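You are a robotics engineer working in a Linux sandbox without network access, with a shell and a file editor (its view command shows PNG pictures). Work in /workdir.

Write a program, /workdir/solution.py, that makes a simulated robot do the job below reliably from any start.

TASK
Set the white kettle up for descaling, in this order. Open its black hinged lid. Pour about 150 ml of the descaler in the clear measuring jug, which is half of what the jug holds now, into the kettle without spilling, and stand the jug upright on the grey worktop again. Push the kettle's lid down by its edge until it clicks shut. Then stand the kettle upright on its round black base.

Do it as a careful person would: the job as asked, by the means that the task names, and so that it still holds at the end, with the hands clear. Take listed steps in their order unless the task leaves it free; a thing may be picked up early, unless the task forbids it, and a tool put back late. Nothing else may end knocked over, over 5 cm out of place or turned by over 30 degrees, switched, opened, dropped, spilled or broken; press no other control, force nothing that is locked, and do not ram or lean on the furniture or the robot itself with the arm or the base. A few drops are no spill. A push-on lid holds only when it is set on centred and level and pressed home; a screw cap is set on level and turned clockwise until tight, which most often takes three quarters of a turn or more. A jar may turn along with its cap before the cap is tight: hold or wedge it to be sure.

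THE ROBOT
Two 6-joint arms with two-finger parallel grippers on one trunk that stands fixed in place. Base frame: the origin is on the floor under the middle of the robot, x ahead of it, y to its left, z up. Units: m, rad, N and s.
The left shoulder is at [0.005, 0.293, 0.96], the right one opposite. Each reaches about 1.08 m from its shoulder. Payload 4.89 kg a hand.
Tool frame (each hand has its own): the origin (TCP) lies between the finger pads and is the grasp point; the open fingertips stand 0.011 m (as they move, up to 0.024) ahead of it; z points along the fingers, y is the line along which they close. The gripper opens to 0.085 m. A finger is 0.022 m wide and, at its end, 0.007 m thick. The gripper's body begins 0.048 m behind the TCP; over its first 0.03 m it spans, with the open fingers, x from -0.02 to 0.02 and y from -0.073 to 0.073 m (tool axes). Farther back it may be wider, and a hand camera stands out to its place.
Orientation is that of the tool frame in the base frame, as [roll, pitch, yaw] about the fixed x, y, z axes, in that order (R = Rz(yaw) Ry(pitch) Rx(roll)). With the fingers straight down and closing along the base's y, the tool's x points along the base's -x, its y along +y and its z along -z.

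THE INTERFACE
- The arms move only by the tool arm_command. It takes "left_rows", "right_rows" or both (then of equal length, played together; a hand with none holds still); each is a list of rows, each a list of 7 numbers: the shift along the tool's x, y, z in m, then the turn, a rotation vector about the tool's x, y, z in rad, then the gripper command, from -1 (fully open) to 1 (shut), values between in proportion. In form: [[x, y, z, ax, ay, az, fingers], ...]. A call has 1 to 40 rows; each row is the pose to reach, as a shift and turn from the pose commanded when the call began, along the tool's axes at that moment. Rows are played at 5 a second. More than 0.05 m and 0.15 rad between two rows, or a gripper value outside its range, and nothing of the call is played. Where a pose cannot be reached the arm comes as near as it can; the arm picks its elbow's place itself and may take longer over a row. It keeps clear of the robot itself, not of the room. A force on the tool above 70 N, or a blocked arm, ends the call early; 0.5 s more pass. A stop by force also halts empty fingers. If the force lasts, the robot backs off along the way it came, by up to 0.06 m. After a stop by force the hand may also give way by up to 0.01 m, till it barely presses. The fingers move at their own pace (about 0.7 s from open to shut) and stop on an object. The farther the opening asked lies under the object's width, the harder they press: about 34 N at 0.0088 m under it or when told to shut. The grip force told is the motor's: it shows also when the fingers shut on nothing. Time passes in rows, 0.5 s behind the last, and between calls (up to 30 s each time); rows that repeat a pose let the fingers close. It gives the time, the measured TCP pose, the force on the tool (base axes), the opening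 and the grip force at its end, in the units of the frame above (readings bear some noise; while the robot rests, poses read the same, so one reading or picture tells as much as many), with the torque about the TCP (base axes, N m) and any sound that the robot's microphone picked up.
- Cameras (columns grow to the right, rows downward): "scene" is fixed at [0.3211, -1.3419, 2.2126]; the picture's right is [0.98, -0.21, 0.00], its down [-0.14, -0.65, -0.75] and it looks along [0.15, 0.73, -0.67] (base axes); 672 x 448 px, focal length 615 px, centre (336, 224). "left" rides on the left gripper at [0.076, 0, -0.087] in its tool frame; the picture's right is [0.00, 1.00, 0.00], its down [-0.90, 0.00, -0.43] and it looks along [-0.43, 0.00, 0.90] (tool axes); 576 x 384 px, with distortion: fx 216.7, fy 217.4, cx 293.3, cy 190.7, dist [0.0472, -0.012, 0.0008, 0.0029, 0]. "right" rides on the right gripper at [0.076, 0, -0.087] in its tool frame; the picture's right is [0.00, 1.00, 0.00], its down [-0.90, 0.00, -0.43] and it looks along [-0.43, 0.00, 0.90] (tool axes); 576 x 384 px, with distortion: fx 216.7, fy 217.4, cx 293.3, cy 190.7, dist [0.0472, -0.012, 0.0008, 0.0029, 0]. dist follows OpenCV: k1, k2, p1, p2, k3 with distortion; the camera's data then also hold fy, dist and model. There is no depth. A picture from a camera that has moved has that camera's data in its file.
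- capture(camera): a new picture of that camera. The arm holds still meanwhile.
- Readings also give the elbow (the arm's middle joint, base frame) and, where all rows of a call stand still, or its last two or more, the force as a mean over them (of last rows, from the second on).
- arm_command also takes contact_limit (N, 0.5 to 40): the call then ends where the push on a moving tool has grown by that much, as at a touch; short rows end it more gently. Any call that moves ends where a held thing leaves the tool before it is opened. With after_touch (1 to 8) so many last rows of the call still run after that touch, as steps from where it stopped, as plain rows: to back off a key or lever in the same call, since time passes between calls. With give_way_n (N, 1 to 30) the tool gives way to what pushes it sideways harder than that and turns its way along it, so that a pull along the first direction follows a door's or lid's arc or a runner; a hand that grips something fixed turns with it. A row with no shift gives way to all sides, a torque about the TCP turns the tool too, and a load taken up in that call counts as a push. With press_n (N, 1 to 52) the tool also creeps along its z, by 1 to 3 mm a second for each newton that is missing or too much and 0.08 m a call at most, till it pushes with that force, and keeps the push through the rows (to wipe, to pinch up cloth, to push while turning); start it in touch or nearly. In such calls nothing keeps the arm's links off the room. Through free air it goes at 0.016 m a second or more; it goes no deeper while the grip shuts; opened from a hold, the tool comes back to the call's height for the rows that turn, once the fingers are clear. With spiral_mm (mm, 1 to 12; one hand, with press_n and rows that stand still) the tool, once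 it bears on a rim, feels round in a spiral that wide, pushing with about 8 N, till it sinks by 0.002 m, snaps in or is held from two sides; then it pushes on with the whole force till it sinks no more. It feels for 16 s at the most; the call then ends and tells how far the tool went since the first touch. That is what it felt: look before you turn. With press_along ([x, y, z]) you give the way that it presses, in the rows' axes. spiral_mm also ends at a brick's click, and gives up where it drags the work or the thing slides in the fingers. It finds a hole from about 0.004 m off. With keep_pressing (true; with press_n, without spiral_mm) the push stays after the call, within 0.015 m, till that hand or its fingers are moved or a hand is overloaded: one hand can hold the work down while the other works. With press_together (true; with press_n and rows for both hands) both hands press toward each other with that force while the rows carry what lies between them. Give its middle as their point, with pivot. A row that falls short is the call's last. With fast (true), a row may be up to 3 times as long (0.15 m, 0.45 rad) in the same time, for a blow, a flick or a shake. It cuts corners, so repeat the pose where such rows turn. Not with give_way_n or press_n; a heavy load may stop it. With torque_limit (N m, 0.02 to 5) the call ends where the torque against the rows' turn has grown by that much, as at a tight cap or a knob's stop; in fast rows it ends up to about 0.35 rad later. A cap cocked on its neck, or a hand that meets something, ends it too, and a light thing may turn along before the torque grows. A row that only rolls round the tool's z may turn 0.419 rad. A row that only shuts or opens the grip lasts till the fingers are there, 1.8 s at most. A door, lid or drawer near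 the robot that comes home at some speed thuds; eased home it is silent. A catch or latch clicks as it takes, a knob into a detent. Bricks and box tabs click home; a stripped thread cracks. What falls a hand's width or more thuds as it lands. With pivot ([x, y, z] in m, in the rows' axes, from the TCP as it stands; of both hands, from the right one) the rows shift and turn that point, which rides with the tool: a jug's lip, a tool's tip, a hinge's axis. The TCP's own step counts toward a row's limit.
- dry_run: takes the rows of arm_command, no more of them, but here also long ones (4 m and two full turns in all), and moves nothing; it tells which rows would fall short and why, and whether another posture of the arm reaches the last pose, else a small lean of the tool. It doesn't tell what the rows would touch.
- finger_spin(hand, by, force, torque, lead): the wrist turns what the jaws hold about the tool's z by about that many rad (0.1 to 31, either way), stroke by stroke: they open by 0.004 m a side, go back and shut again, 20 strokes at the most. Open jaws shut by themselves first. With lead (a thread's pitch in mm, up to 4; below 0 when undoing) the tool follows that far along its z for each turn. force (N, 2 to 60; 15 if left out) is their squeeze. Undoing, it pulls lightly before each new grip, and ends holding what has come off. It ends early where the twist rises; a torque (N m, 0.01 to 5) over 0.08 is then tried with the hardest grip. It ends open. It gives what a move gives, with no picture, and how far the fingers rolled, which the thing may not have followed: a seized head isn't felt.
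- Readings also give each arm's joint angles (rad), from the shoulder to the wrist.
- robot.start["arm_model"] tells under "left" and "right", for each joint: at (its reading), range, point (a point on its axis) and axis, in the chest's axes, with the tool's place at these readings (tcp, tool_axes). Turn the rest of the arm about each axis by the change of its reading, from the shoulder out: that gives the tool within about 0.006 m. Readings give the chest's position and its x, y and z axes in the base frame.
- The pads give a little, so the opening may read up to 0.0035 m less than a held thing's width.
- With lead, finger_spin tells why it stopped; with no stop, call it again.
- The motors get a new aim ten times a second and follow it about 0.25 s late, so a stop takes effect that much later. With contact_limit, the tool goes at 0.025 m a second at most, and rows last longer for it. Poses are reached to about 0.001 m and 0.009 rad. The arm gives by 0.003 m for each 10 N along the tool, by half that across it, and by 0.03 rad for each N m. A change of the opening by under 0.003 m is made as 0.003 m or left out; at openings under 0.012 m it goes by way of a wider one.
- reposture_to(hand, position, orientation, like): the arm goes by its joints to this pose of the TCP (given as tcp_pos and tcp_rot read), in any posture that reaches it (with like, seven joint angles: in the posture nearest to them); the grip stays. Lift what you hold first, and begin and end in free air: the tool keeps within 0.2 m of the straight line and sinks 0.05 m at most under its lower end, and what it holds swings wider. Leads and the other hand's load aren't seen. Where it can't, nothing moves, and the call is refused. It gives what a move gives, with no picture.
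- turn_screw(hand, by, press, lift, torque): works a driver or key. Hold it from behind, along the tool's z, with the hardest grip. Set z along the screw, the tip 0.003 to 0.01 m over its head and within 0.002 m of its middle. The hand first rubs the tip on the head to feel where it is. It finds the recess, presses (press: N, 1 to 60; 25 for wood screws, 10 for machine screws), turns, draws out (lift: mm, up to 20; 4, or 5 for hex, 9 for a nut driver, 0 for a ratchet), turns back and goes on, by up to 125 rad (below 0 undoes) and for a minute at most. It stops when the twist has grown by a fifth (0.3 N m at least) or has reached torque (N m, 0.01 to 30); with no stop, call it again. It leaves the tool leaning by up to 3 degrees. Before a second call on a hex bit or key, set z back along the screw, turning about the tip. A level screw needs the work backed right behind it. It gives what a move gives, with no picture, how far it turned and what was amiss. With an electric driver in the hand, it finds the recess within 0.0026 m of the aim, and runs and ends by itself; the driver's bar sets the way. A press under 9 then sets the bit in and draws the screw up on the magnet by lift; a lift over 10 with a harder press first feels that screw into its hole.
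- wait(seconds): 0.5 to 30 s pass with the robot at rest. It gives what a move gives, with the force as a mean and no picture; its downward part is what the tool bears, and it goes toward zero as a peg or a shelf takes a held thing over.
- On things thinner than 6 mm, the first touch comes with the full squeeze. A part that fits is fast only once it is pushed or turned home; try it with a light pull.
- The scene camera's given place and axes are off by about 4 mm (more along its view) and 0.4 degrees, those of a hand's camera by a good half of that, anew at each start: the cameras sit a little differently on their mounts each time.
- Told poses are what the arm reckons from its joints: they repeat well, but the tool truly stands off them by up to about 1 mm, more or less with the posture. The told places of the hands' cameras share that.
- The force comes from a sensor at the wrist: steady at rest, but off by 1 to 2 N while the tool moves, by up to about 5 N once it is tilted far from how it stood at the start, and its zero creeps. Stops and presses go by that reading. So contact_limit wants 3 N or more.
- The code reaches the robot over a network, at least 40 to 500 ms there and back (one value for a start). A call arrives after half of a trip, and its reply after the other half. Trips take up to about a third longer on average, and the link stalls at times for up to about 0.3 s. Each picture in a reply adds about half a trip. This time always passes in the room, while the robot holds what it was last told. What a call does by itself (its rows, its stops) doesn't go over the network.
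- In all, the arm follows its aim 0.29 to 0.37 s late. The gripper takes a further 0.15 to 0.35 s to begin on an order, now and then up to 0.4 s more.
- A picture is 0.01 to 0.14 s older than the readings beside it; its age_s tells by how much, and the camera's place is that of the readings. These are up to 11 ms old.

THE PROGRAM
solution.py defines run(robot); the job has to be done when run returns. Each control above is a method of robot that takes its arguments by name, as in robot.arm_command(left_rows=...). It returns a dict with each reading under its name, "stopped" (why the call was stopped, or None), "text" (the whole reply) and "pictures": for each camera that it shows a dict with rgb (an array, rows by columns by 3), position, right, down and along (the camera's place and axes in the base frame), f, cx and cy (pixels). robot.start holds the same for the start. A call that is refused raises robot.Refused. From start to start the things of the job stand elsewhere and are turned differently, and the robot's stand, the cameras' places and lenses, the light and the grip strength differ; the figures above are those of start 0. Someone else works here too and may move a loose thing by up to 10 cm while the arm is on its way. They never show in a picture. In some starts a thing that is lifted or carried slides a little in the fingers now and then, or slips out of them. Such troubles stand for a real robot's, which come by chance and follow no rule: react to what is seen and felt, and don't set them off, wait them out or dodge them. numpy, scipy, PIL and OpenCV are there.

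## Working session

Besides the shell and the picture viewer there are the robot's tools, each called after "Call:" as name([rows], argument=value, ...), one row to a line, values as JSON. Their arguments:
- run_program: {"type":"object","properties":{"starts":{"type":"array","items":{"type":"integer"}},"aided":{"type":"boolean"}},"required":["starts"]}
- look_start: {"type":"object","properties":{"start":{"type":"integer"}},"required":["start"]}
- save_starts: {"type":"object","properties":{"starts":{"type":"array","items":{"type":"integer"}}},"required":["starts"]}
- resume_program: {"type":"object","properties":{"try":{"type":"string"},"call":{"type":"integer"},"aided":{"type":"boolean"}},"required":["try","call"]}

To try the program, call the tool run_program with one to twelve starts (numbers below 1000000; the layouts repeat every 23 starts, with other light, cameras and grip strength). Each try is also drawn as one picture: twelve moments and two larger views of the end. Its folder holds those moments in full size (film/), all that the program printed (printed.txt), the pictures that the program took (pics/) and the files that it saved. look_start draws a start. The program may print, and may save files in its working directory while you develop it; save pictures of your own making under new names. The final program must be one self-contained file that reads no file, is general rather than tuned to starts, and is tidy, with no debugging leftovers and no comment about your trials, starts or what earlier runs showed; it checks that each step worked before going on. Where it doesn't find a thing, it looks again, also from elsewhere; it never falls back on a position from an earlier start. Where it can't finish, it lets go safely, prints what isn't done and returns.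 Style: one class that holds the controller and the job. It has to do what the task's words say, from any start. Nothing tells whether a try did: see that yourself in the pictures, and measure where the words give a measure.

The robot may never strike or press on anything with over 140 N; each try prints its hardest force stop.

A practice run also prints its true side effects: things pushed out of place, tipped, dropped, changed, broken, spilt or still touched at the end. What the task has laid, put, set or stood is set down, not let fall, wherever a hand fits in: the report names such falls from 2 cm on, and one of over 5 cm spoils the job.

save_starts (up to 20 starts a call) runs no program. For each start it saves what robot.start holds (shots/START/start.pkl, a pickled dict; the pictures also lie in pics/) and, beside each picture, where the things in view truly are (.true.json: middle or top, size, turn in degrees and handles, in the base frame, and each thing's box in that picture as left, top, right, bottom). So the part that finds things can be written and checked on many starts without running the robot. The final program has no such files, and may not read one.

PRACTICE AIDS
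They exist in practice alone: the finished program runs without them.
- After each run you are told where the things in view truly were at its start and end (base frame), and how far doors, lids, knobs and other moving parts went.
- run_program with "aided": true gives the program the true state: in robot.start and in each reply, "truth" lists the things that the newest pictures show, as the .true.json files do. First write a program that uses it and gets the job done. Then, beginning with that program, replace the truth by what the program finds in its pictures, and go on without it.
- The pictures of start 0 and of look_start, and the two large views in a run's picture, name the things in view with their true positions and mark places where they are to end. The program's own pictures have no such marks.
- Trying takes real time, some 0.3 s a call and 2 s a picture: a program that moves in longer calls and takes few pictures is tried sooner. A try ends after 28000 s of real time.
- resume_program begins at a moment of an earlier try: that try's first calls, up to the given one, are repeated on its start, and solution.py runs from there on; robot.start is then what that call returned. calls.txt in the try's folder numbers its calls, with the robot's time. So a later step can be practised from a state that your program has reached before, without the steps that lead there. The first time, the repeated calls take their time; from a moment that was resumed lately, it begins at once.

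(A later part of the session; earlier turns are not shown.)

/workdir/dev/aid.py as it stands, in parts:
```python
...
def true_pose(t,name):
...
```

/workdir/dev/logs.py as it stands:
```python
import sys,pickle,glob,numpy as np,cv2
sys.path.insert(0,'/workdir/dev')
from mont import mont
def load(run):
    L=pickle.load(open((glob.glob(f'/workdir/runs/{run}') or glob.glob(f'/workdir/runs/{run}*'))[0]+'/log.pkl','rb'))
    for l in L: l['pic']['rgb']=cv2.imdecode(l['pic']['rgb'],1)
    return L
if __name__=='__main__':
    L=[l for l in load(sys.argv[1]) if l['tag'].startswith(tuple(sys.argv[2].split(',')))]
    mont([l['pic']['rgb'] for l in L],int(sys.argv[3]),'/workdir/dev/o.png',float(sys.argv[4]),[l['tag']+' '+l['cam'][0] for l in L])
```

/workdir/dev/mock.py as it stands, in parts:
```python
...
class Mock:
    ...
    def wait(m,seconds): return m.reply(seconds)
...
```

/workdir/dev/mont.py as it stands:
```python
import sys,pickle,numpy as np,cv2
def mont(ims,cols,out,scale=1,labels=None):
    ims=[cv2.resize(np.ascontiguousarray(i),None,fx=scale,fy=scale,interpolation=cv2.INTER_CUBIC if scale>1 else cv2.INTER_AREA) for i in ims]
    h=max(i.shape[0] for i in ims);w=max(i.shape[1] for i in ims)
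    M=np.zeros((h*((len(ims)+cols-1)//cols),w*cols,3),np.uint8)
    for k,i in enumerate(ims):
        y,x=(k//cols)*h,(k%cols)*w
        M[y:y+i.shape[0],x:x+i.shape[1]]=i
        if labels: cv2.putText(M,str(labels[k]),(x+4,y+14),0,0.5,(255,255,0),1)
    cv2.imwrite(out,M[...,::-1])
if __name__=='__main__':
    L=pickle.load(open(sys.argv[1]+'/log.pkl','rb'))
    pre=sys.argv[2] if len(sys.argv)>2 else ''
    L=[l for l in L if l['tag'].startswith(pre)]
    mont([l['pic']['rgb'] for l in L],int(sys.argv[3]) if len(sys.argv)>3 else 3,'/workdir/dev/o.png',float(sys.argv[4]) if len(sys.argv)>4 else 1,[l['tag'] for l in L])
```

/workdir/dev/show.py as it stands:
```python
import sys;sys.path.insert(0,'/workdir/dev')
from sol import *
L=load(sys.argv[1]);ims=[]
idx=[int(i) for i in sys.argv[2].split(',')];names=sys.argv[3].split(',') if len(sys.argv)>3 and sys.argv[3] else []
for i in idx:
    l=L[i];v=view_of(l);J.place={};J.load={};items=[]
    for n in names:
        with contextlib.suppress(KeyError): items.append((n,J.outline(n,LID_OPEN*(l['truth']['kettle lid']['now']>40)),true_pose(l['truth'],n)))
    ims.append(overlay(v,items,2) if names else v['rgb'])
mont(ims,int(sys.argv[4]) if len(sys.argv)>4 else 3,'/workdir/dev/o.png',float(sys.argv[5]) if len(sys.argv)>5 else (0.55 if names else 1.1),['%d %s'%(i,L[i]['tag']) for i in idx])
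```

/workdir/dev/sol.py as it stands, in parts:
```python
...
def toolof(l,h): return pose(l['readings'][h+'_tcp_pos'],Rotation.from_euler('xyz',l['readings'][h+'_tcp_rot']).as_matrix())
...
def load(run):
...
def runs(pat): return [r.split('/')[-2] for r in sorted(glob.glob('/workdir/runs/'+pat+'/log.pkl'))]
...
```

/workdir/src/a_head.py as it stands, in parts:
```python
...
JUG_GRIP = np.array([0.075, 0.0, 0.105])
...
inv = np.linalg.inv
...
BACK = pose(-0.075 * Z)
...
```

Call:
run_program(starts=[46,47,48,49,50,51,52,53,55,57,60,61], aided=true)

```text
start 46: the program ran to its end; ended at 346 s after 146 calls; force stops 0; side effects: measuring jug tipped; spilled 151 ml or g; measuring jug is still touched; something was spilt; picture: runs/041_start46/film.png
truly, at the start (base frame, m): kettle lid middle [0.527, -0.05, 1.109], turned to -0.0 degrees (shut 0.0, open 82.0); measuring jug middle [0.464, 0.215, 0.982], turned 87.0 degrees; kettle middle [0.535, -0.077, 1.008], turned -73.0 degrees; sink unit worktop top [0.649, -0.025, 0.91], turned -90.0 degrees; kettle base top [0.818, -0.075, 0.927], turned -155.0 degrees; kettle switch middle [0.45, -0.128, 0.932], turned to -0.0 degrees (shut 0.0, open 14.0)
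truly, at the end (base frame, m): kettle lid middle [0.817, -0.076, 1.125], turned to -0.0 degrees (shut 0.0, open 82.0); measuring jug middle [0.564, 0.0, 1.249], turned 165.0 degrees; kettle middle [0.814, -0.104, 1.024], turned -94.0 degrees; sink unit worktop top [0.649, -0.025, 0.91], turned -90.0 degrees; kettle switch middle [0.716, -0.121, 0.948], turned to 0.0 degrees (shut 0.0, open 14.0)
truly, parts that move: kettle lid turns from 0 (shut) to 82 (open) degrees: -0 at the start, -0 to 82 on the way, -0 at the end; kettle switch turns from 0 (shut) to 14 (open) degrees: -0 at the start, -0 to -0 on the way, 0 at the end; top sink unit drawer slides from 0 (shut) to 475 (open) mm: 0 at the start, 0 to 0 on the way, 0 at the end; tap spout turns from 0 (shut) to 60 (open) degrees: 0 at the start, 0 to 0 on the way, 0 at the end; tap lever turns from 0 (shut) to 40 (open) degrees: -0 at the start, -0 to -0 on the way, -0 at the end; second sink unit drawer slides from 0 (shut) to 475 (open) mm: 0 at the start, 0 to 0 on the way, 0 at the end; top left spares cabinet drawer slides from 0 (shut) to 117 (open) mm: 0 at the start, 0 to 0 on the way, 0 at the end; middle left spares cabinet drawer slides from 0 (shut) to 117 (open) mm: 0 at the start, 0 to 0 on the way, 0 at the end
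Poured 150 ml of 302 ml.
Done.

start 47: the program crashed; ended at 301 s after 133 calls; force stops 0; side effects: measuring jug is still touched; picture: runs/041_start47/film.png
truly, at the start (base frame, m): kettle lid middle [0.431, -0.151, 1.109], turned to -0.0 degrees (shut 0.0, open 82.0); measuring jug middle [0.41, 0.133, 0.982], turned -71.0 degrees; kettle middle [0.457, -0.162, 1.008], turned -22.0 degrees; sink unit worktop top [0.649, -0.075, 0.91], turned -90.0 degrees; kettle base top [0.734, -0.204, 0.927], turned -100.0 degrees; kettle switch middle [0.444, -0.26, 0.932], turned to -0.0 degrees (shut 0.0, open 14.0)
truly, at the end (base frame, m): kettle lid middle [0.737, -0.202, 1.125], turned to -0.0 degrees (shut 0.0, open 82.0); measuring jug middle [0.412, 0.129, 0.984], turned -70.0 degrees; kettle middle [0.749, -0.228, 1.024], turned -64.0 degrees; sink unit worktop top [0.649, -0.075, 0.91], turned -90.0 degrees; crumpled cloth middle [0.723, 0.121, 0.942], turned -150.0 degrees; kettle base cord middle [0.826, -0.068, 0.975]; kettle base middle [0.734, -0.204, 0.921], turned -10.0 degrees; kettle switch middle [0.673, -0.291, 0.948], turned to 0.0 degrees (shut 0.0, open 14.0)
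truly, parts that move: kettle lid turns from 0 (shut) to 82 (open) degrees: -0 at the start, -0 to 82 on the way, -0 at the end; kettle switch turns from 0 (shut) to 14 (open) degrees: -0 at the start, -0 to -0 on the way, 0 at the end; tap spout turns from 0 (shut) to 60 (open) degrees: 0 at the start, 0 to 0 on the way, 0 at the end; top sink unit drawer slides from 0 (shut) to 475 (open) mm: 0 at the start, 0 to 0 on the way, 0 at the end; tap lever turns from 0 (shut) to 40 (open) degrees: -0 at the start, -0 to -0 on the way, -0 at the end; top left spares cabinet drawer slides from 0 (shut) to 117 (open) mm: 0 at the start, 0 to 0 on the way, 0 at the end; middle left spares cabinet drawer slides from 0 (shut) to 117 (open) mm: 0 at the start, 0 to 0 on the way, 0 at the end; bottom left spares cabinet drawer slides from 0 (shut) to 117 (open) mm: 0 at the start, 0 to 0 on the way, 0 at the end
Poured 148 ml of 300 ml.
Done.
Traceback (most recent call last):
  File "solution.py", line 1447, in run
    if DUMP: dump_jug(s)
             ~~~~~~~~^^^
  File "solution.py", line 1440, in dump_jug
    s.take(hand,'jug',grip,0.07,(0.04,0.058));s.load[hand]='jug',inv(grip);s.carry(hand,[JUG_LIFT@jug]);s.carry(hand,P);s.pause(10)
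    ~~~~~~^^^^^^^^^^^^^^^^^^^^^^^^^^^^^^^^^^^
  File "solution.py", line 1075, in take
    raise Trouble(f"the grip on the {name} isn't right")
RuntimeError: the grip on the jug isn't right

start 48: the program ran to its end; ended at 415 s after 184 calls; force stops 0; side effects: measuring jug tipped; spilled 151 ml or g; measuring jug is still touched; something was spilt; picture: runs/041_start48/film.png
truly, at the start (base frame, m): kettle lid middle [0.414, -0.156, 1.109], turned to -0.0 degrees (shut 0.0, open 82.0); measuring jug middle [0.524, 0.18, 0.982], turned -113.0 degrees; kettle middle [0.412, -0.128, 1.008], turned 95.0 degrees; sink unit worktop top [0.649, -0.025, 0.91], turned -90.0 degrees; kettle base top [0.798, -0.191, 0.927], turned -100.0 degrees; kettle switch middle [0.506, -0.096, 0.932], turned to -0.0 degrees (shut 0.0, open 14.0)
truly, at the end (base frame, m): kettle lid middle [0.798, -0.196, 1.125], turned to -0.0 degrees (shut 0.0, open 82.0); measuring jug middle [0.461, -0.036, 1.254], turned -120.0 degrees; kettle middle [0.789, -0.223, 1.024], turned -107.0 degrees; sink unit worktop top [0.649, -0.025, 0.91], turned -90.0 degrees; kettle switch middle [0.69, -0.217, 0.948], turned to 0.0 degrees (shut 0.0, open 14.0)
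truly, parts that move: kettle lid turns from 0 (shut) to 82 (open) degrees: -0 at the start, -0 to 82 on the way, -0 at the end; kettle switch turns from 0 (shut) to 14 (open) degrees: -0 at the start, -0 to -0 on the way, 0 at the end; top sink unit drawer slides from 0 (shut) to 475 (open) mm: 0 at the start, 0 to 0 on the way, 0 at the end; second sink unit drawer slides from 0 (shut) to 475 (open) mm: 0 at the start, 0 to 0 on the way, 0 at the end; tap spout turns from 0 (shut) to 60 (open) degrees: 0 at the start, 0 to 0 on the way, 0 at the end; top middle spares cabinet drawer slides from 0 (shut) to 117 (open) mm: 0 at the start, 0 to 0 on the way, 0 at the end; top left spares cabinet drawer slides from 0 (shut) to 117 (open) mm: 0 at the start, 0 to 0 on the way, 0 at the end; top right spares cabinet drawer slides from 0 (shut) to 117 (open) mm: 0 at the start, 0 to 0 on the way, 0 at the end
Trouble at 116 s: the jug is sliding out of the fingers.
Poured 142 ml of 302 ml.
Done.

start 49: the program crashed; ended at 330 s after 145 calls; force stops 0; side effects: measuring jug is still touched; picture: runs/041_start49/film.png
truly, at the start (base frame, m): kettle lid middle [0.545, -0.124, 1.109], turned to -0.0 degrees (shut 0.0, open 82.0); measuring jug middle [0.517, 0.132, 0.982], turned -90.0 degrees; kettle middle [0.537, -0.151, 1.008], turned -106.0 degrees; sink unit worktop top [0.699, -0.075, 0.91], turned -90.0 degrees; kettle base top [0.896, -0.208, 0.927], turned -93.0 degrees; kettle switch middle [0.437, -0.148, 0.932], turned to -0.0 degrees (shut 0.0, open 14.0)
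truly, at the end (base frame, m): kettle lid middle [0.894, -0.21, 1.125], turned to -0.0 degrees (shut 0.0, open 82.0); measuring jug middle [0.517, 0.128, 0.983], turned -91.0 degrees; kettle middle [0.898, -0.237, 1.024], turned -81.0 degrees; sink unit worktop top [0.699, -0.075, 0.91], turned -90.0 degrees; crumpled cloth middle [0.773, 0.121, 0.942], turned -150.0 degrees; kettle base cord middle [0.915, -0.052, 0.96]; washing-up liquid middle [0.941, 0.165, 1.022], turned -80.0 degrees
truly, parts that move: kettle lid turns from 0 (shut) to 82 (open) degrees: -0 at the start, -0 to 82 on the way, -0 at the end; kettle switch turns from 0 (shut) to 14 (open) degrees: -0 at the start, -0 to -0 on the way, 0 at the end; top sink unit drawer slides from 0 (shut) to 475 (open) mm: 0 at the start, 0 to 0 on the way, 0 at the end; second sink unit drawer slides from 0 (shut) to 475 (open) mm: 0 at the start, 0 to 0 on the way, 0 at the end; tap spout turns from 0 (shut) to 60 (open) degrees: 0 at the start, 0 to 0 on the way, 0 at the end; top left spares cabinet drawer slides from 0 (shut) to 117 (open) mm: 0 at the start, 0 to 0 on the way, 0 at the end; middle left spares cabinet drawer slides from 0 (shut) to 117 (open) mm: 0 at the start, 0 to 0 on the way, 0 at the end; bottom left spares cabinet drawer slides from 0 (shut) to 117 (open) mm: 0 at the start, 0 to 0 on the way, 0 at the end
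Poured 154 ml of 298 ml.
Done.
Traceback (most recent call last):
  File "solution.py", line 1447, in run
    if DUMP: dump_jug(s)
             ~~~~~~~~^^^
  File "solution.py", line 1440, in dump_jug
    s.take(hand,'jug',grip,0.07,(0.04,0.058));s.load[hand]='jug',inv(grip);s.carry(hand,[JUG_LIFT@jug]);s.carry(hand,P);s.pause(10)
    ~~~~~~^^^^^^^^^^^^^^^^^^^^^^^^^^^^^^^^^^^
  File "solution.py", line 1075, in take
    raise Trouble(f"the grip on the {name} isn't right")
RuntimeError: the grip on the jug isn't right

start 50: the program ran to its end; ended at 352 s after 160 calls; force stops 0; side effects: measuring jug tipped; spilled 144 ml or g; measuring jug is still touched; something was spilt; picture: runs/041_start50/film.png
truly, at the start (base frame, m): kettle lid middle [0.476, -0.07, 1.109], turned to -0.0 degrees (shut 0.0, open 82.0); measuring jug middle [0.514, 0.159, 0.982], turned 3.0 degrees; kettle middle [0.504, -0.066, 1.008], turned 9.0 degrees; sink unit worktop top [0.649, 0.025, 0.91], turned -90.0 degrees; kettle base top [0.855, -0.024, 0.927], turned 134.0 degrees; kettle switch middle [0.542, -0.158, 0.932], turned to -0.0 degrees (shut 0.0, open 14.0)
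truly, at the end (base frame, m): kettle lid middle [0.853, -0.021, 1.127], turned to -0.0 degrees (shut 0.0, open 82.0); measuring jug middle [0.55, 0.005, 1.243], turned 59.0 degrees; kettle middle [0.865, -0.046, 1.026], turned -71.0 degrees; sink unit worktop top [0.649, 0.025, 0.91], turned -90.0 degrees
truly, parts that move: kettle lid turns from 0 (shut) to 82 (open) degrees: -0 at the start, -0 to 82 on the way, -0 at the end; kettle switch turns from 0 (shut) to 14 (open) degrees: -0 at the start, -0 to -0 on the way, 0 at the end; top sink unit drawer slides from 0 (shut) to 475 (open) mm: 0 at the start, 0 to 0 on the way, 0 at the end; tap spout turns from 0 (shut) to 60 (open) degrees: 0 at the start, 0 to 0 on the way, 0 at the end; top left spares cabinet drawer slides from 0 (shut) to 117 (open) mm: 0 at the start, 0 to 0 on the way, 0 at the end; middle left spares cabinet drawer slides from 0 (shut) to 117 (open) mm: 0 at the start, 0 to 0 on the way, 0 at the end; bottom left spares cabinet drawer slides from 0 (shut) to 117 (open) mm: 0 at the start, 0 to 0 on the way, 0 at the end; top middle spares cabinet drawer slides from 0 (shut) to 117 (open) mm: 0 at the start, 0 to 0 on the way, 0 at the end
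Trouble at 82 s: the lid didn't stay open.
Poured 156 ml of 298 ml.
Done.

start 51: the program ran to its end; ended at 296 s after 134 calls; force stops 0; side effects: measuring jug tipped; spilled 149 ml or g; measuring jug is still touched; something was spilt; picture: runs/041_start51/film.png
truly, at the start (base frame, m): kettle lid middle [0.508, -0.227, 1.109], turned to -0.0 degrees (shut 0.0, open 82.0); measuring jug middle [0.479, 0.065, 0.982], turned 110.0 degrees; kettle middle [0.48, -0.231, 1.008], turned -171.0 degrees; sink unit worktop top [0.649, -0.075, 0.91], turned -90.0 degrees; kettle base top [0.829, -0.128, 0.927], turned -62.0 degrees; kettle switch middle [0.441, -0.139, 0.932], turned to -0.0 degrees (shut 0.0, open 14.0)
truly, at the end (base frame, m): kettle lid middle [0.826, -0.132, 1.125], turned to -0.0 degrees (shut 0.0, open 82.0); measuring jug middle [0.571, -0.002, 1.254], turned -164.0 degrees; kettle middle [0.799, -0.125, 1.024], turned 167.0 degrees; sink unit worktop top [0.649, -0.075, 0.91], turned -90.0 degrees; crumpled cloth middle [0.723, 0.121, 0.942], turned -150.0 degrees
truly, parts that move: kettle lid turns from 0 (shut) to 82 (open) degrees: -0 at the start, -0 to 82 on the way, -0 at the end; kettle switch turns from 0 (shut) to 14 (open) degrees: -0 at the start, -0 to -0 on the way, 0 at the end; top sink unit drawer slides from 0 (shut) to 475 (open) mm: 0 at the start, 0 to 0 on the way, 0 at the end; top left spares cabinet drawer slides from 0 (shut) to 117 (open) mm: 0 at the start, 0 to 0 on the way, 0 at the end; tap spout turns from 0 (shut) to 60 (open) degrees: 0 at the start, 0 to 0 on the way, 0 at the end
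Poured 150 ml of 300 ml.
Done.

start 52: the program crashed; ended at 329 s after 140 calls; force stops 0; side effects: measuring jug is still touched; picture: runs/041_start52/film.png
truly, at the start (base frame, m): kettle lid middle [0.551, -0.11, 1.109], turned to -0.0 degrees (shut 0.0, open 82.0); measuring jug middle [0.447, 0.142, 0.982], turned -75.0 degrees; kettle middle [0.579, -0.108, 1.008], turned 5.0 degrees; sink unit worktop top [0.649, -0.075, 0.91], turned -90.0 degrees; kettle base top [0.838, -0.242, 0.927], turned -104.0 degrees
truly, at the end (base frame, m): kettle lid middle [0.84, -0.244, 1.125], turned to -0.0 degrees (shut 0.0, open 82.0); measuring jug middle [0.447, 0.14, 0.983], turned -74.0 degrees; kettle middle [0.827, -0.269, 1.024], turned -116.0 degrees; sink unit worktop top [0.649, -0.075, 0.91], turned -90.0 degrees; crumpled cloth middle [0.723, 0.121, 0.942], turned -150.0 degrees; kettle switch middle [0.73, -0.248, 0.948], turned to 0.0 degrees (shut 0.0, open 14.0); washing-up liquid middle [0.891, 0.165, 1.022], turned -80.0 degrees; kettle base cord middle [0.871, -0.069, 0.956]
truly, parts that move: kettle lid turns from 0 (shut) to 82 (open) degrees: -0 at the start, -0 to 82 on the way, -0 at the end; kettle switch turns from 0 (shut) to 14 (open) degrees: -0 at the start, -0 to -0 on the way, 0 at the end; top sink unit drawer slides from 0 (shut) to 475 (open) mm: 0 at the start, 0 to 0 on the way, 0 at the end; tap spout turns from 0 (shut) to 60 (open) degrees: 0 at the start, 0 to 0 on the way, 0 at the end; tap lever turns from 0 (shut) to 40 (open) degrees: -0 at the start, -0 to -0 on the way, -0 at the end; top left spares cabinet drawer slides from 0 (shut) to 117 (open) mm: 0 at the start, 0 to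 0 on the way, 0 at the end; middle left spares cabinet drawer slides from 0 (shut) to 117 (open) mm: 0 at the start, 0 to 0 on the way, 0 at the end; bottom left spares cabinet drawer slides from 0 (shut) to 117 (open) mm: 0 at the start, 0 to 0 on the way, 0 at the end
Poured 154 ml of 302 ml.
Done.
Traceback (most recent call last):
  File "solution.py", line 1447, in run
    if DUMP: dump_jug(s)
             ~~~~~~~~^^^
  File "solution.py", line 1440, in dump_jug
    s.take(hand,'jug',grip,0.07,(0.04,0.058));s.load[hand]='jug',inv(grip);s.carry(hand,[JUG_LIFT@jug]);s.carry(hand,P);s.pause(10)
    ~~~~~~^^^^^^^^^^^^^^^^^^^^^^^^^^^^^^^^^^^
  File "solution.py", line 1075, in take
    raise Trouble(f"the grip on the {name} isn't right")
RuntimeError: the grip on the jug isn't right

start 53: the program ran to its end; ended at 509 s after 208 calls; force stops 0; side effects: measuring jug tipped; spilled 154 ml or g; measuring jug is still touched; something was spilt; picture: runs/041_start53/film.png
truly, at the start (base frame, m): kettle lid middle [0.43, -0.189, 1.109], turned to -0.0 degrees (shut 0.0, open 82.0); measuring jug middle [0.45, 0.258, 0.982], turned 116.0 degrees; kettle middle [0.426, -0.161, 1.008], turned 99.0 degrees; sink unit worktop top [0.649, 0.025, 0.91], turned -90.0 degrees; kettle base top [0.856, -0.039, 0.927], turned 90.0 degrees; kettle switch middle [0.517, -0.122, 0.932], turned to -0.0 degrees (shut 0.0, open 14.0)
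truly, at the end (base frame, m): kettle lid middle [0.857, -0.039, 1.125], turned to -0.0 degrees (shut 0.0, open 82.0); measuring jug middle [0.573, 0.001, 1.253], turned 133.0 degrees; kettle middle [0.863, -0.066, 1.024], turned -77.0 degrees; sink unit worktop top [0.649, 0.025, 0.91], turned -90.0 degrees
truly, parts that move: kettle lid turns from 0 (shut) to 82 (open) degrees: -0 at the start, -0 to 82 on the way, -0 at the end; kettle switch turns from 0 (shut) to 14 (open) degrees: -0 at the start, -0 to -0 on the way, 0 at the end; top sink unit drawer slides from 0 (shut) to 475 (open) mm: 0 at the start, 0 to 0 on the way, 0 at the end; top left spares cabinet drawer slides from 0 (shut) to 117 (open) mm: 0 at the start, 0 to 0 on the way, 0 at the end; middle left spares cabinet drawer slides from 0 (shut) to 117 (open) mm: 0 at the start, 0 to 0 on the way, 0 at the end; top middle spares cabinet drawer slides from 0 (shut) to 117 (open) mm: 0 at the start, 0 to 0 on the way, 0 at the end; middle middle spares cabinet drawer slides from 0 (shut) to 117 (open) mm: 0 at the start, 0 to 0 on the way, 0 at the end; bottom left spares cabinet drawer slides from 0 (shut) to 117 (open) mm: 0 at the start, 0 to 0 on the way, 0 at the end
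Trouble at 160 s: the jug is sliding out of the fingers.
Poured 150 ml of 302 ml.
Done.

start 55: the program crashed; ended at 356 s after 144 calls; force stops 0; side effects: measuring jug is still touched; picture: runs/041_start55/film.png
truly, at the start (base frame, m): kettle lid middle [0.456, -0.076, 1.109], turned to -0.0 degrees (shut 0.0, open 82.0); measuring jug middle [0.535, 0.136, 0.982], turned -77.0 degrees; kettle middle [0.459, -0.103, 1.008], turned -83.0 degrees; sink unit worktop top [0.649, -0.025, 0.91], turned -90.0 degrees; kettle base top [0.848, -0.114, 0.927], turned -102.0 degrees; kettle switch middle [0.366, -0.139, 0.932], turned to -0.0 degrees (shut 0.0, open 14.0)
truly, at the end (base frame, m): kettle lid middle [0.848, -0.116, 1.125], turned to -0.0 degrees (shut 0.0, open 82.0); measuring jug middle [0.536, 0.132, 0.984], turned -75.0 degrees; kettle middle [0.86, -0.141, 1.024], turned -64.0 degrees; sink unit worktop top [0.649, -0.025, 0.91], turned -90.0 degrees; crumpled cloth middle [0.723, 0.171, 0.942], turned -150.0 degrees; kettle base cord middle [0.876, 0.028, 0.961]; kettle base middle [0.848, -0.114, 0.921], turned -12.0 degrees; washing-up liquid middle [0.891, 0.215, 1.022], turned -80.0 degrees; kettle switch middle [0.784, -0.205, 0.948], turned to 0.0 degrees (shut 0.0, open 14.0); kettle plug middle [0.949, 0.01, 1.08], turned -90.0 degrees
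truly, parts that move: kettle lid turns from 0 (shut) to 82 (open) degrees: -0 at the start, -0 to 82 on the way, -0 at the end; kettle switch turns from 0 (shut) to 14 (open) degrees: -0 at the start, -0 to -0 on the way, 0 at the end; top left spares cabinet drawer slides from 0 (shut) to 117 (open) mm: 0 at the start, 0 to 0 on the way, 0 at the end; tap spout turns from 0 (shut) to 60 (open) degrees: 0 at the start, 0 to 0 on the way, 0 at the end; top sink unit drawer slides from 0 (shut) to 475 (open) mm: 0 at the start, 0 to 0 on the way, 0 at the end; middle left spares cabinet drawer slides from 0 (shut) to 117 (open) mm: 0 at the start, 0 to 0 on the way, 0 at the end; bottom left spares cabinet drawer slides from 0 (shut) to 117 (open) mm: 0 at the start, 0 to 0 on the way, 0 at the end; top middle spares cabinet drawer slides from 0 (shut) to 117 (open) mm: 0 at the start, 0 to 0 on the way, 0 at the end
Poured 148 ml of 298 ml.
Done.
Traceback (most recent call last):
  File "solution.py", line 1447, in run
    if DUMP: dump_jug(s)
             ~~~~~~~~^^^
  File "solution.py", line 1440, in dump_jug
    s.take(hand,'jug',grip,0.07,(0.04,0.058));s.load[hand]='jug',inv(grip);s.carry(hand,[JUG_LIFT@jug]);s.carry(hand,P);s.pause(10)
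    ~~~~~~^^^^^^^^^^^^^^^^^^^^^^^^^^^^^^^^^^^
  File "solution.py", line 1075, in take
    raise Trouble(f"the grip on the {name} isn't right")
RuntimeError: the grip on the jug isn't right

start 57: the program ran to its end; ended at 330 s after 144 calls; force stops 0; side effects: measuring jug tipped; spilled 147 ml or g; measuring jug is still touched; something was spilt; picture: runs/041_start57/film.png
truly, at the start (base frame, m): kettle lid middle [0.438, -0.094, 1.109], turned to -0.0 degrees (shut 0.0, open 82.0); measuring jug middle [0.459, 0.248, 0.982], turned 99.0 degrees; kettle middle [0.461, -0.109, 1.008], turned -33.0 degrees; sink unit worktop top [0.649, 0.025, 0.91], turned -90.0 degrees; kettle base top [0.84, -0.179, 0.927], turned -108.0 degrees; kettle switch middle [0.429, -0.203, 0.932], turned to -0.0 degrees (shut 0.0, open 14.0)
truly, at the end (base frame, m): kettle lid middle [0.841, -0.179, 1.125], turned to -0.0 degrees (shut 0.0, open 82.0); measuring jug middle [0.563, 0.0, 1.25], turned 165.0 degrees; kettle middle [0.813, -0.172, 1.024], turned 166.0 degrees; sink unit worktop top [0.649, 0.025, 0.91], turned -90.0 degrees; kettle base top [0.84, -0.179, 0.927], turned -108.0 degrees
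truly, parts that move: kettle lid turns from 0 (shut) to 82 (open) degrees: -0 at the start, -0 to 82 on the way, -0 at the end; kettle switch turns from 0 (shut) to 14 (open) degrees: -0 at the start, -0 to -0 on the way, 0 at the end; top sink unit drawer slides from 0 (shut) to 475 (open) mm: 0 at the start, 0 to 0 on the way, 0 at the end; tap spout turns from 0 (shut) to 60 (open) degrees: 0 at the start, 0 to 0 on the way, 0 at the end; tap lever turns from 0 (shut) to 40 (open) degrees: -0 at the start, -0 to -0 on the way, -0 at the end; top left spares cabinet drawer slides from 0 (shut) to 117 (open) mm: 0 at the start, 0 to 0 on the way, 0 at the end; middle left spares cabinet drawer slides from 0 (shut) to 117 (open) mm: 0 at the start, 0 to 0 on the way, 0 at the end; bottom left spares cabinet drawer slides from 0 (shut) to 117 (open) mm: 0 at the start, 0 to 0 on the way, 0 at the end
Poured 154 ml of 300 ml.
Done.

start 60: the program ran to its end; ended at 325 s after 135 calls; force stops 0; side effects: measuring jug tipped; spilled 160 ml or g; measuring jug is still touched; something was spilt; picture: runs/041_start60/film.png
truly, at the start (base frame, m): kettle lid middle [0.455, -0.091, 1.109], turned to -0.0 degrees (shut 0.0, open 82.0); measuring jug middle [0.462, 0.15, 0.982], turned -147.0 degrees; kettle middle [0.436, -0.111, 1.008], turned -133.0 degrees; sink unit worktop top [0.649, -0.025, 0.91], turned -90.0 degrees; kettle base top [0.756, -0.182, 0.927], turned -175.0 degrees; kettle switch middle [0.349, -0.063, 0.932], turned to -0.0 degrees (shut 0.0, open 14.0)
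truly, at the end (base frame, m): kettle lid middle [0.756, -0.185, 1.125], turned to -0.0 degrees (shut 0.0, open 82.0); measuring jug middle [0.547, 0.04, 1.248], turned 156.0 degrees; kettle middle [0.728, -0.186, 1.024], turned -175.0 degrees; sink unit worktop top [0.649, -0.025, 0.91], turned -90.0 degrees; kettle switch middle [0.695, -0.092, 0.948], turned to 0.0 degrees (shut 0.0, open 14.0)
truly, parts that move: kettle lid turns from 0 (shut) to 82 (open) degrees: -0 at the start, -0 to 81.9 on the way, -0 at the end; kettle switch turns from 0 (shut) to 14 (open) degrees: -0 at the start, -0 to -0 on the way, 0 at the end; top sink unit drawer slides from 0 (shut) to 475 (open) mm: 0 at the start, 0 to 0 on the way, 0 at the end; second sink unit drawer slides from 0 (shut) to 475 (open) mm: 0 at the start, 0 to 0 on the way, 0 at the end; tap spout turns from 0 (shut) to 60 (open) degrees: 0 at the start, 0 to 0 on the way, 0 at the end
Poured 142 ml of 300 ml.
Done.

start 61: the program ran to its end; ended at 324 s after 149 calls; force stops 0; side effects: measuring jug tipped; spilled 149 ml or g; measuring jug is still touched; something was spilt; picture: runs/041_start61/film.png
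truly, at the start (base frame, m): kettle lid middle [0.562, -0.173, 1.109], turned to -0.0 degrees (shut 0.0, open 82.0); measuring jug middle [0.537, 0.07, 0.982], turned -72.0 degrees; kettle middle [0.551, -0.198, 1.008], turned -113.0 degrees; sink unit worktop top [0.699, -0.025, 0.91], turned -90.0 degrees; kettle base top [0.792, -0.112, 0.927], turned 175.0 degrees; kettle switch middle [0.452, -0.182, 0.932], turned to -0.0 degrees (shut 0.0, open 14.0)
truly, at the end (base frame, m): kettle lid middle [0.792, -0.111, 1.125], turned to -0.0 degrees (shut 0.0, open 82.0); measuring jug middle [0.527, 0.05, 1.245], turned -159.0 degrees; kettle middle [0.808, -0.133, 1.024], turned -53.0 degrees; sink unit worktop top [0.699, -0.025, 0.91], turned -90.0 degrees
truly, parts that move: kettle lid turns from 0 (shut) to 82 (open) degrees: -0 at the start, -0 to 82 on the way, -0 at the end; kettle switch turns from 0 (shut) to 14 (open) degrees: -0 at the start, -0 to -0 on the way, 0 at the end; top sink unit drawer slides from 0 (shut) to 475 (open) mm: 0 at the start, 0 to 0 on the way, 0 at the end; top left spares cabinet drawer slides from 0 (shut) to 117 (open) mm: 0 at the start, 0 to 0 on the way, 0 at the end; second sink unit drawer slides from 0 (shut) to 475 (open) mm: 0 at the start, 0 to 0 on the way, 0 at the end; middle left spares cabinet drawer slides from 0 (shut) to 117 (open) mm: 0 at the start, 0 to 0 on the way, 0 at the end; bottom left spares cabinet drawer slides from 0 (shut) to 117 (open) mm: 0 at the start, 0 to 0 on the way, 0 at the end; top middle spares cabinet drawer slides from 0 (shut) to 117 (open) mm: 0 at the start, 0 to 0 on the way, 0 at the end
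Poured 152 ml of 302 ml.
Done.
```

```bash
cd /workdir; for s in 47 49 52 55; do echo == $s; grep "take/reach_for.* jug\|pour/check_hold" runs/041_start$s/events.txt | sed -n '1,2p;$p' | cut -c1-150; tail -3 runs/041_start$s/calls.txt; done; echo; grep -n "lid\|RECOVER" runs/041_start50/events.txt | head -12 | cut -c1-150; for s in 48 53; do grep -B3 -A4 RECOVER runs/041_start$s/events.txt | cut -c1-150; done
```

```text
== 47
   84 fit take/reach_for 10 jug q0.62/77 mv [-1 0 -1|0.2 0.1 -0.3] err [0 1 -1|0.2 0.1 -0.6]
   93 fit pour/check_hold 11 jug* q0.67/54 mv [-3 1 1|0.1 1.8 -1.7] err [0 2 0|0.1 0.0 -2.0] gap51.9/40
  289 fit take/reach_for 48 jug q0.62/78 mv [0 0 0|0.2 0.1 -0.0] err [0 1 0|0.2 0.1 -0.1]
131 291.0 s arm_command
132 295.0 s arm_command
133 300.8 s arm_command
== 49
   96 fit take/reach_for 11 jug q0.54/77 mv [0 -1 0|0.1 0.0 1.5] err [-1 0 0|0.1 0.0 -0.3]
  104 fit pour/check_hold 12 jug* q0.59/53 mv [-5 -1 1|-0.1 2.2 1.5] err [-1 -1 -1|-0.1 -0.2 1.1] gap51.2/43
  318 fit take/reach_for 49 jug q0.52/76 mv [0 -1 0|0.1 0.0 1.1] err [-1 0 0|0.1 0.0 -0.3]
143 320.9 s arm_command
144 324.9 s arm_command
145 330.1 s arm_command
== 52
   93 fit take/reach_for 11 jug q0.64/77 mv [1 0 0|-0.0 -0.0 -1.4] err [1 0 0|-0.0 -0.0 -1.1]
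  102 fit pour/check_hold 12 jug* q0.71/48 mv [-3 1 2|0.2 1.8 -2.0] err [0 0 1|0.2 0.0 -2.6] gap52.0/21
  317 fit take/reach_for 49 jug q0.64/77 mv [1 1 0|0.1 -0.0 0.1] err [1 0 0|0.1 -0.0 -0.5]
138 318.9 s arm_command
139 323.2 s arm_command
140 329.1 s arm_command
== 55
  111 fit take/reach_for 11 jug q0.64/78 mv [0 1 -1|0.0 -0.0 0.4] err [0 1 -1|0.0 -0.0 -0.2]
  119 fit pour/check_hold 12 jug* q0.70/52 mv [-4 0 2|0.1 2.2 -1.7] err [-1 0 -1|0.1 -0.2 -1.2] gap51.7/38
  343 fit take/reach_for 49 jug q0.64/78 mv [1 1 -1|0.0 -0.0 1.1] err [0 0 -1|0.0 -0.0 -0.6]
142 345.4 s arm_command
143 349.5 s arm_command
144 355.4 s arm_command

4:   19 lid 0 q0.05/66 -0.0
7:   56 lid 0 q0.11/26 -0.0
10:   82 lid 0 q0.15/26 82.0
11:   82 RECOVER
15:   99 lid 1 q0.36/69 82.0
20:  132 lid 1 q0.61/5 82.0
23:  134 lid 1 q0.55/10 82.0
26:  141 lid 1 q0.68/30 82.0
34:  154 lid 1 q0.71/30 82.0
45:  174 lid 1 q0.71/30 81.8
59:  233 fit shut_lid/reach_for 37 kettle q0.31/128 mv [6 3 1|-0.0 0.1 -1.9] err [5 1 1|-0.0 0.1 -1.8]
60:  244 touch shut_lid insist short 10.1 [0.3 0.8 3. ]
  110 fit pour/check_kettle 15 kettle q0.43/157 mv [0 0 -1|-0.0 0.0 -0.1] err [-1 2 -1|-0.0 0.0 -1.0]
  110 lid 1 q0.42/33 82.0
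  116 fit pour/check_hold 16 jug* q0.60/55 mv [4 -2 -14|-0.4 -2.2 -3.4] err [0 0 0|-0.3 0.2 0.9] gap47.9/30
  116 RECOVER
  120 fit recover/put_jug_back 17 jug* q0.65/56 mv [-1 -1 -1|-0.6 -0.1 -1.1] err [0 1 -1|-0.6 -0.5 -0.9] gap47.9/29
  123 fit recover/put_jug_back 18 jug* q0.61/56 mv [-1 0 0|0.2 -0.0 0.1] err [0 0 0|0.2 -0.3 -0.0] gap47.9/30
  128 touch carry set_down short 25.2 [-0.1 -0.9 -2.1]
  156 search survey/look 21 base q0.74/129 err [1 -1 0|0.0 0.0 -6.9]
  157 fit pour/check_kettle 15 kettle q0.51/175 mv [0 -4 -1|-0.1 0.0 0.5] err [-1 -4 -1|-0.1 0.0 0.7]
  157 lid 1 q0.54/29 81.8
  160 fit pour/check_hold 16 jug* q0.66/58 mv [-2 0 -24|-0.3 0.0 -0.4] err [0 -2 1|-0.3 0.0 -0.6] gap48.8/28
  160 RECOVER
  164 fit recover/put_jug_back 17 jug* q0.67/58 mv [0 0 0|0.0 0.0 0.2] err [0 -2 0|-0.2 0.0 -0.4] gap48.8/28
  167 fit recover/put_jug_back 18 jug* q0.67/58 mv [0 0 0|0.0 -0.0 0.3] err [0 -2 0|-0.3 -0.0 -0.3] gap48.8/28
  170 touch carry set_down short 26.3 [-0.6  0.4  0.2]
  199 search survey/look 21 base q0.68/125 err [0 -1 0|0.0 0.0 65.1]
```

View /workdir/runs/041_start47/film.png

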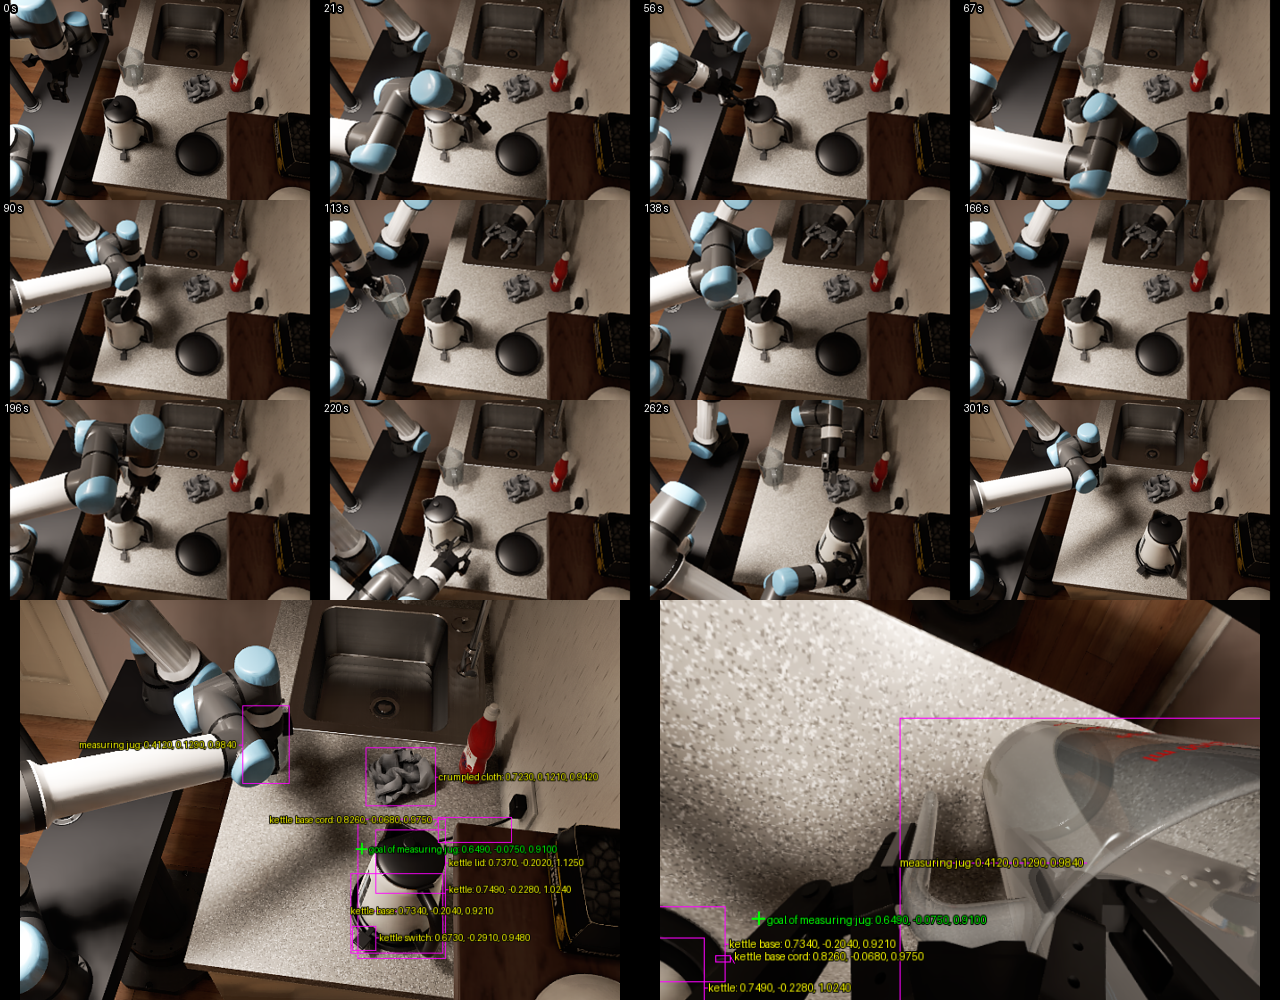

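```bash
cd /workdir && cat > solution.py <<'EOF'
def run(robot):
    r=robot.start
    for k in range(3):
        print({k:v for k,v in r.items() if any(w in k for w in('gap','gripper','force','stopped','time'))})
        r=robot.wait(seconds=0.5)
EOF
```

```text
(no output)
```

Call:
resume_program(try="041_start47", call=133)

```text
start 47: the program ran to its end; ended at 304 s after 3 calls; force stops 0; side effects: measuring jug is still touched; picture: runs/042_start47/film.png
truly, at the start (base frame, m): kettle lid middle [0.431, -0.151, 1.109], turned to -0.0 degrees (shut 0.0, open 82.0); measuring jug middle [0.41, 0.133, 0.982], turned -71.0 degrees; kettle middle [0.457, -0.162, 1.008], turned -22.0 degrees; sink unit worktop top [0.649, -0.075, 0.91], turned -90.0 degrees; kettle base top [0.734, -0.204, 0.927], turned -100.0 degrees; kettle switch middle [0.444, -0.26, 0.932], turned to -0.0 degrees (shut 0.0, open 14.0)
truly, at the end (base frame, m): kettle lid middle [0.737, -0.202, 1.125], turned to -0.0 degrees (shut 0.0, open 82.0); measuring jug middle [0.412, 0.129, 0.984], turned -70.0 degrees; kettle middle [0.749, -0.228, 1.024], turned -64.0 degrees; sink unit worktop top [0.649, -0.075, 0.91], turned -90.0 degrees; crumpled cloth middle [0.723, 0.121, 0.942], turned -150.0 degrees; top sink unit drawer middle [0.586, -0.095, 0.779], slid to 0.0 (shut 0.0, open 0.475); kettle base cord middle [0.826, -0.068, 0.975]; kettle base middle [0.734, -0.204, 0.921], turned -10.0 degrees; second sink unit drawer middle [0.586, -0.095, 0.635], slid to 0.0 (shut 0.0, open 0.475); kettle switch middle [0.673, -0.291, 0.948], turned to 0.0 degrees (shut 0.0, open 14.0)
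truly, parts that move: kettle lid turns from 0 (shut) to 82 (open) degrees: -0 at the start, -0 to 82 on the way, -0 at the end; kettle switch turns from 0 (shut) to 14 (open) degrees: -0 at the start, -0 to -0 on the way, 0 at the end; tap spout turns from 0 (shut) to 60 (open) degrees: 0 at the start, 0 to 0 on the way, 0 at the end; top sink unit drawer slides from 0 (shut) to 475 (open) mm: 0 at the start, 0 to 0 on the way, 0 at the end; second sink unit drawer slides from 0 (shut) to 475 (open) mm: 0 at the start, 0 to 0 on the way, 0 at the end; tap lever turns from 0 (shut) to 40 (open) degrees: -0 at the start, -0 to -0 on the way, -0 at the end; top left spares cabinet drawer slides from 0 (shut) to 117 (open) mm: 0 at the start, 0 to 0 on the way, 0 at the end; middle left spares cabinet drawer slides from 0 (shut) to 117 (open) mm: 0 at the start, 0 to 0 on the way, 0 at the end
{'stopped': None, 'time': 300.8, 'left_contact_force': [0.0, 0.2, 0.0], 'left_mean force': [0.16, 0.09, 0.26], 'left_finger_gap': 0.0853, 'left_gripper_force': 0.1, 'right_contact_force': [-1.6, 2.0, 4.1], 'right_mean force': [-1.14, 1.92, 3.76], 'right_finger_gap': 0.0635, 'right_gripper_force': 37.6}
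{'stopped': None, 'time': 301.9, 'left_contact_force': [0.2, 0.0, 0.3], 'left_mean force': [0.22, 0.1, 0.2], 'left_finger_gap': 0.0853, 'left_gripper_force': 0.1, 'right_contact_force': [-1.3, 1.9, 4.4], 'right_mean force': [-1.33, 2.07, 4.15], 'right_finger_gap': 0.0635, 'right_gripper_force': 36.6}
{'stopped': None, 'time': 303.1, 'left_contact_force': [0.1, 0.1, 0.1], 'left_mean force': [0.21, 0.15, 0.24], 'left_finger_gap': 0.0853, 'left_gripper_force': 0.1, 'right_contact_force': [-1.5, 1.9, 4.4], 'right_mean force': [-1.32, 2.02, 4.26], 'right_finger_gap': 0.0635, 'right_gripper_force': 37.1}
```

```bash
cd /workdir && cat > /tmp/tg.py <<'EOF'
import sys;sys.path.insert(0,'/workdir/dev')
from sol import *
for run in runs('041*'):
    L=__import__('logs').load(run);out=[]
    for i,l in enumerate(L):
        if 'take/reach_for' in l['tag'] and 'jug' in l['place']:
            T=toolof(l,l['cam']);G=inv(true_pose(l['truth'],'jug'))@T@inv(BACK)
            if np.linalg.norm(G[:3,3]-JUG_GRIP)<0.02: out.append('%d %s flip%+d %s q%s'%(i,l['cam'],np.sign(G[1,0]),(G[:3,3]*1000).round(),np.round(l['readings'][l['cam']+'_joint angles'],1)[[0,1,3,6]]))
    print(run,' | '.join(out))
EOF
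python3 /tmp/tg.py
```

```text
041_start46 11 left flip+1 [ 75.   0. 105.] q[-0.  -0.2  1.9 -0.1] | 49 left flip+1 [ 75.  -0. 104.] q[ 0.1 -0.   1.7 -0.8]
041_start47 10 right flip-1 [ 75.   1. 105.] q[0.7 0.2 1.4 0.4] | 48 right flip-1 [77.  2. 94.] q[0.7 0.2 1.5 0.3]
041_start48 11 right flip-1 [ 74.   1. 105.] q[0.7 0.4 1.2 1.1] | 23 right flip-1 [ 74.   0. 105.] q[0.7 0.4 1.2 1.1] | 61 right flip+1 [ 75.  -3. 107.] q[ 0.7  0.4  1.2 -2.1]
041_start49 11 right flip+1 [ 73.  -1. 105.] q[ 0.6  0.4  1.3 -2.5] | 49 right flip+1 [76.  2. 93.] q[ 0.6  0.4  1.3 -2.5]
041_start50 14 right flip+1 [ 73.  -3. 106.] q[0.7 0.7 0.7 2.2] | 56 right flip+1 [75. -3. 96.] q[0.7 0.7 0.7 2.2]
041_start51 9 right flip+1 [ 75.   1. 106.] q[0.8 0.4 1.2 0.4] | 47 right flip+1 [ 76.   4. 110.] q[0.8 0.4 1.1 0.4]
041_start52 11 right flip-1 [ 75.   0. 105.] q[0.7 0.3 1.4 0.4] | 49 right flip-1 [77. -0. 92.] q[0.7 0.3 1.4 0.4]
041_start53 13 left flip-1 [ 75.   0. 105.] q[-0.1 -0.4  2.  -2.8] | 25 left flip+1 [ 76.  -1. 106.] q[-0.1 -0.3  2.   0.3] | 65 left flip+1 [ 76.  -1. 111.] q[-0.1 -0.4  2.   0.4]
041_start55 11 right flip-1 [ 74.  -2. 105.] q[0.6 0.4 1.2 0.4] | 49 right flip-1 [76. -1. 95.] q[0.6 0.4 1.2 0.3]
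041_start57 11 left flip+1 [ 76.   2. 105.] q[-0.1 -0.3  1.9  0.1] | 49 left flip+1 [ 74.   1. 104.] q[-0.1 -0.3  1.9  0.1]
041_start60 11 right flip+1 [ 77.   1. 104.] q[ 0.8  0.3  1.4 -1.4] | 44 right flip+1 [ 80.   2. 101.] q[ 0.8  0.3  1.4 -1.3]
041_start61 11 right flip-1 [ 73.  -1. 106.] q[0.5 0.3 1.3 0.2] | 53 right flip+1 [77.  0. 98.] q[ 0.6  0.2  1.5 -2. ]
```

```bash
cd /workdir && ls runs/042_start47/film runs/041_start47/film | head -40; python3 dev/show.py 041_start47 11 "" 1 1.2
```

```text
runs/041_start47/film:
00_0s.png
01_21s.png
02_56s.png
03_67s.png
04_90s.png
05_113s.png
06_138s.png
07_166s.png
08_196s.png
09_220s.png
10_262s.png
11_301s.png

runs/042_start47/film:
00_0s.png
01_21s.png
02_56s.png
03_67s.png
04_90s.png
05_113s.png
06_138s.png
07_166s.png
08_196s.png
09_220s.png
10_262s.png
11_304s.png
```

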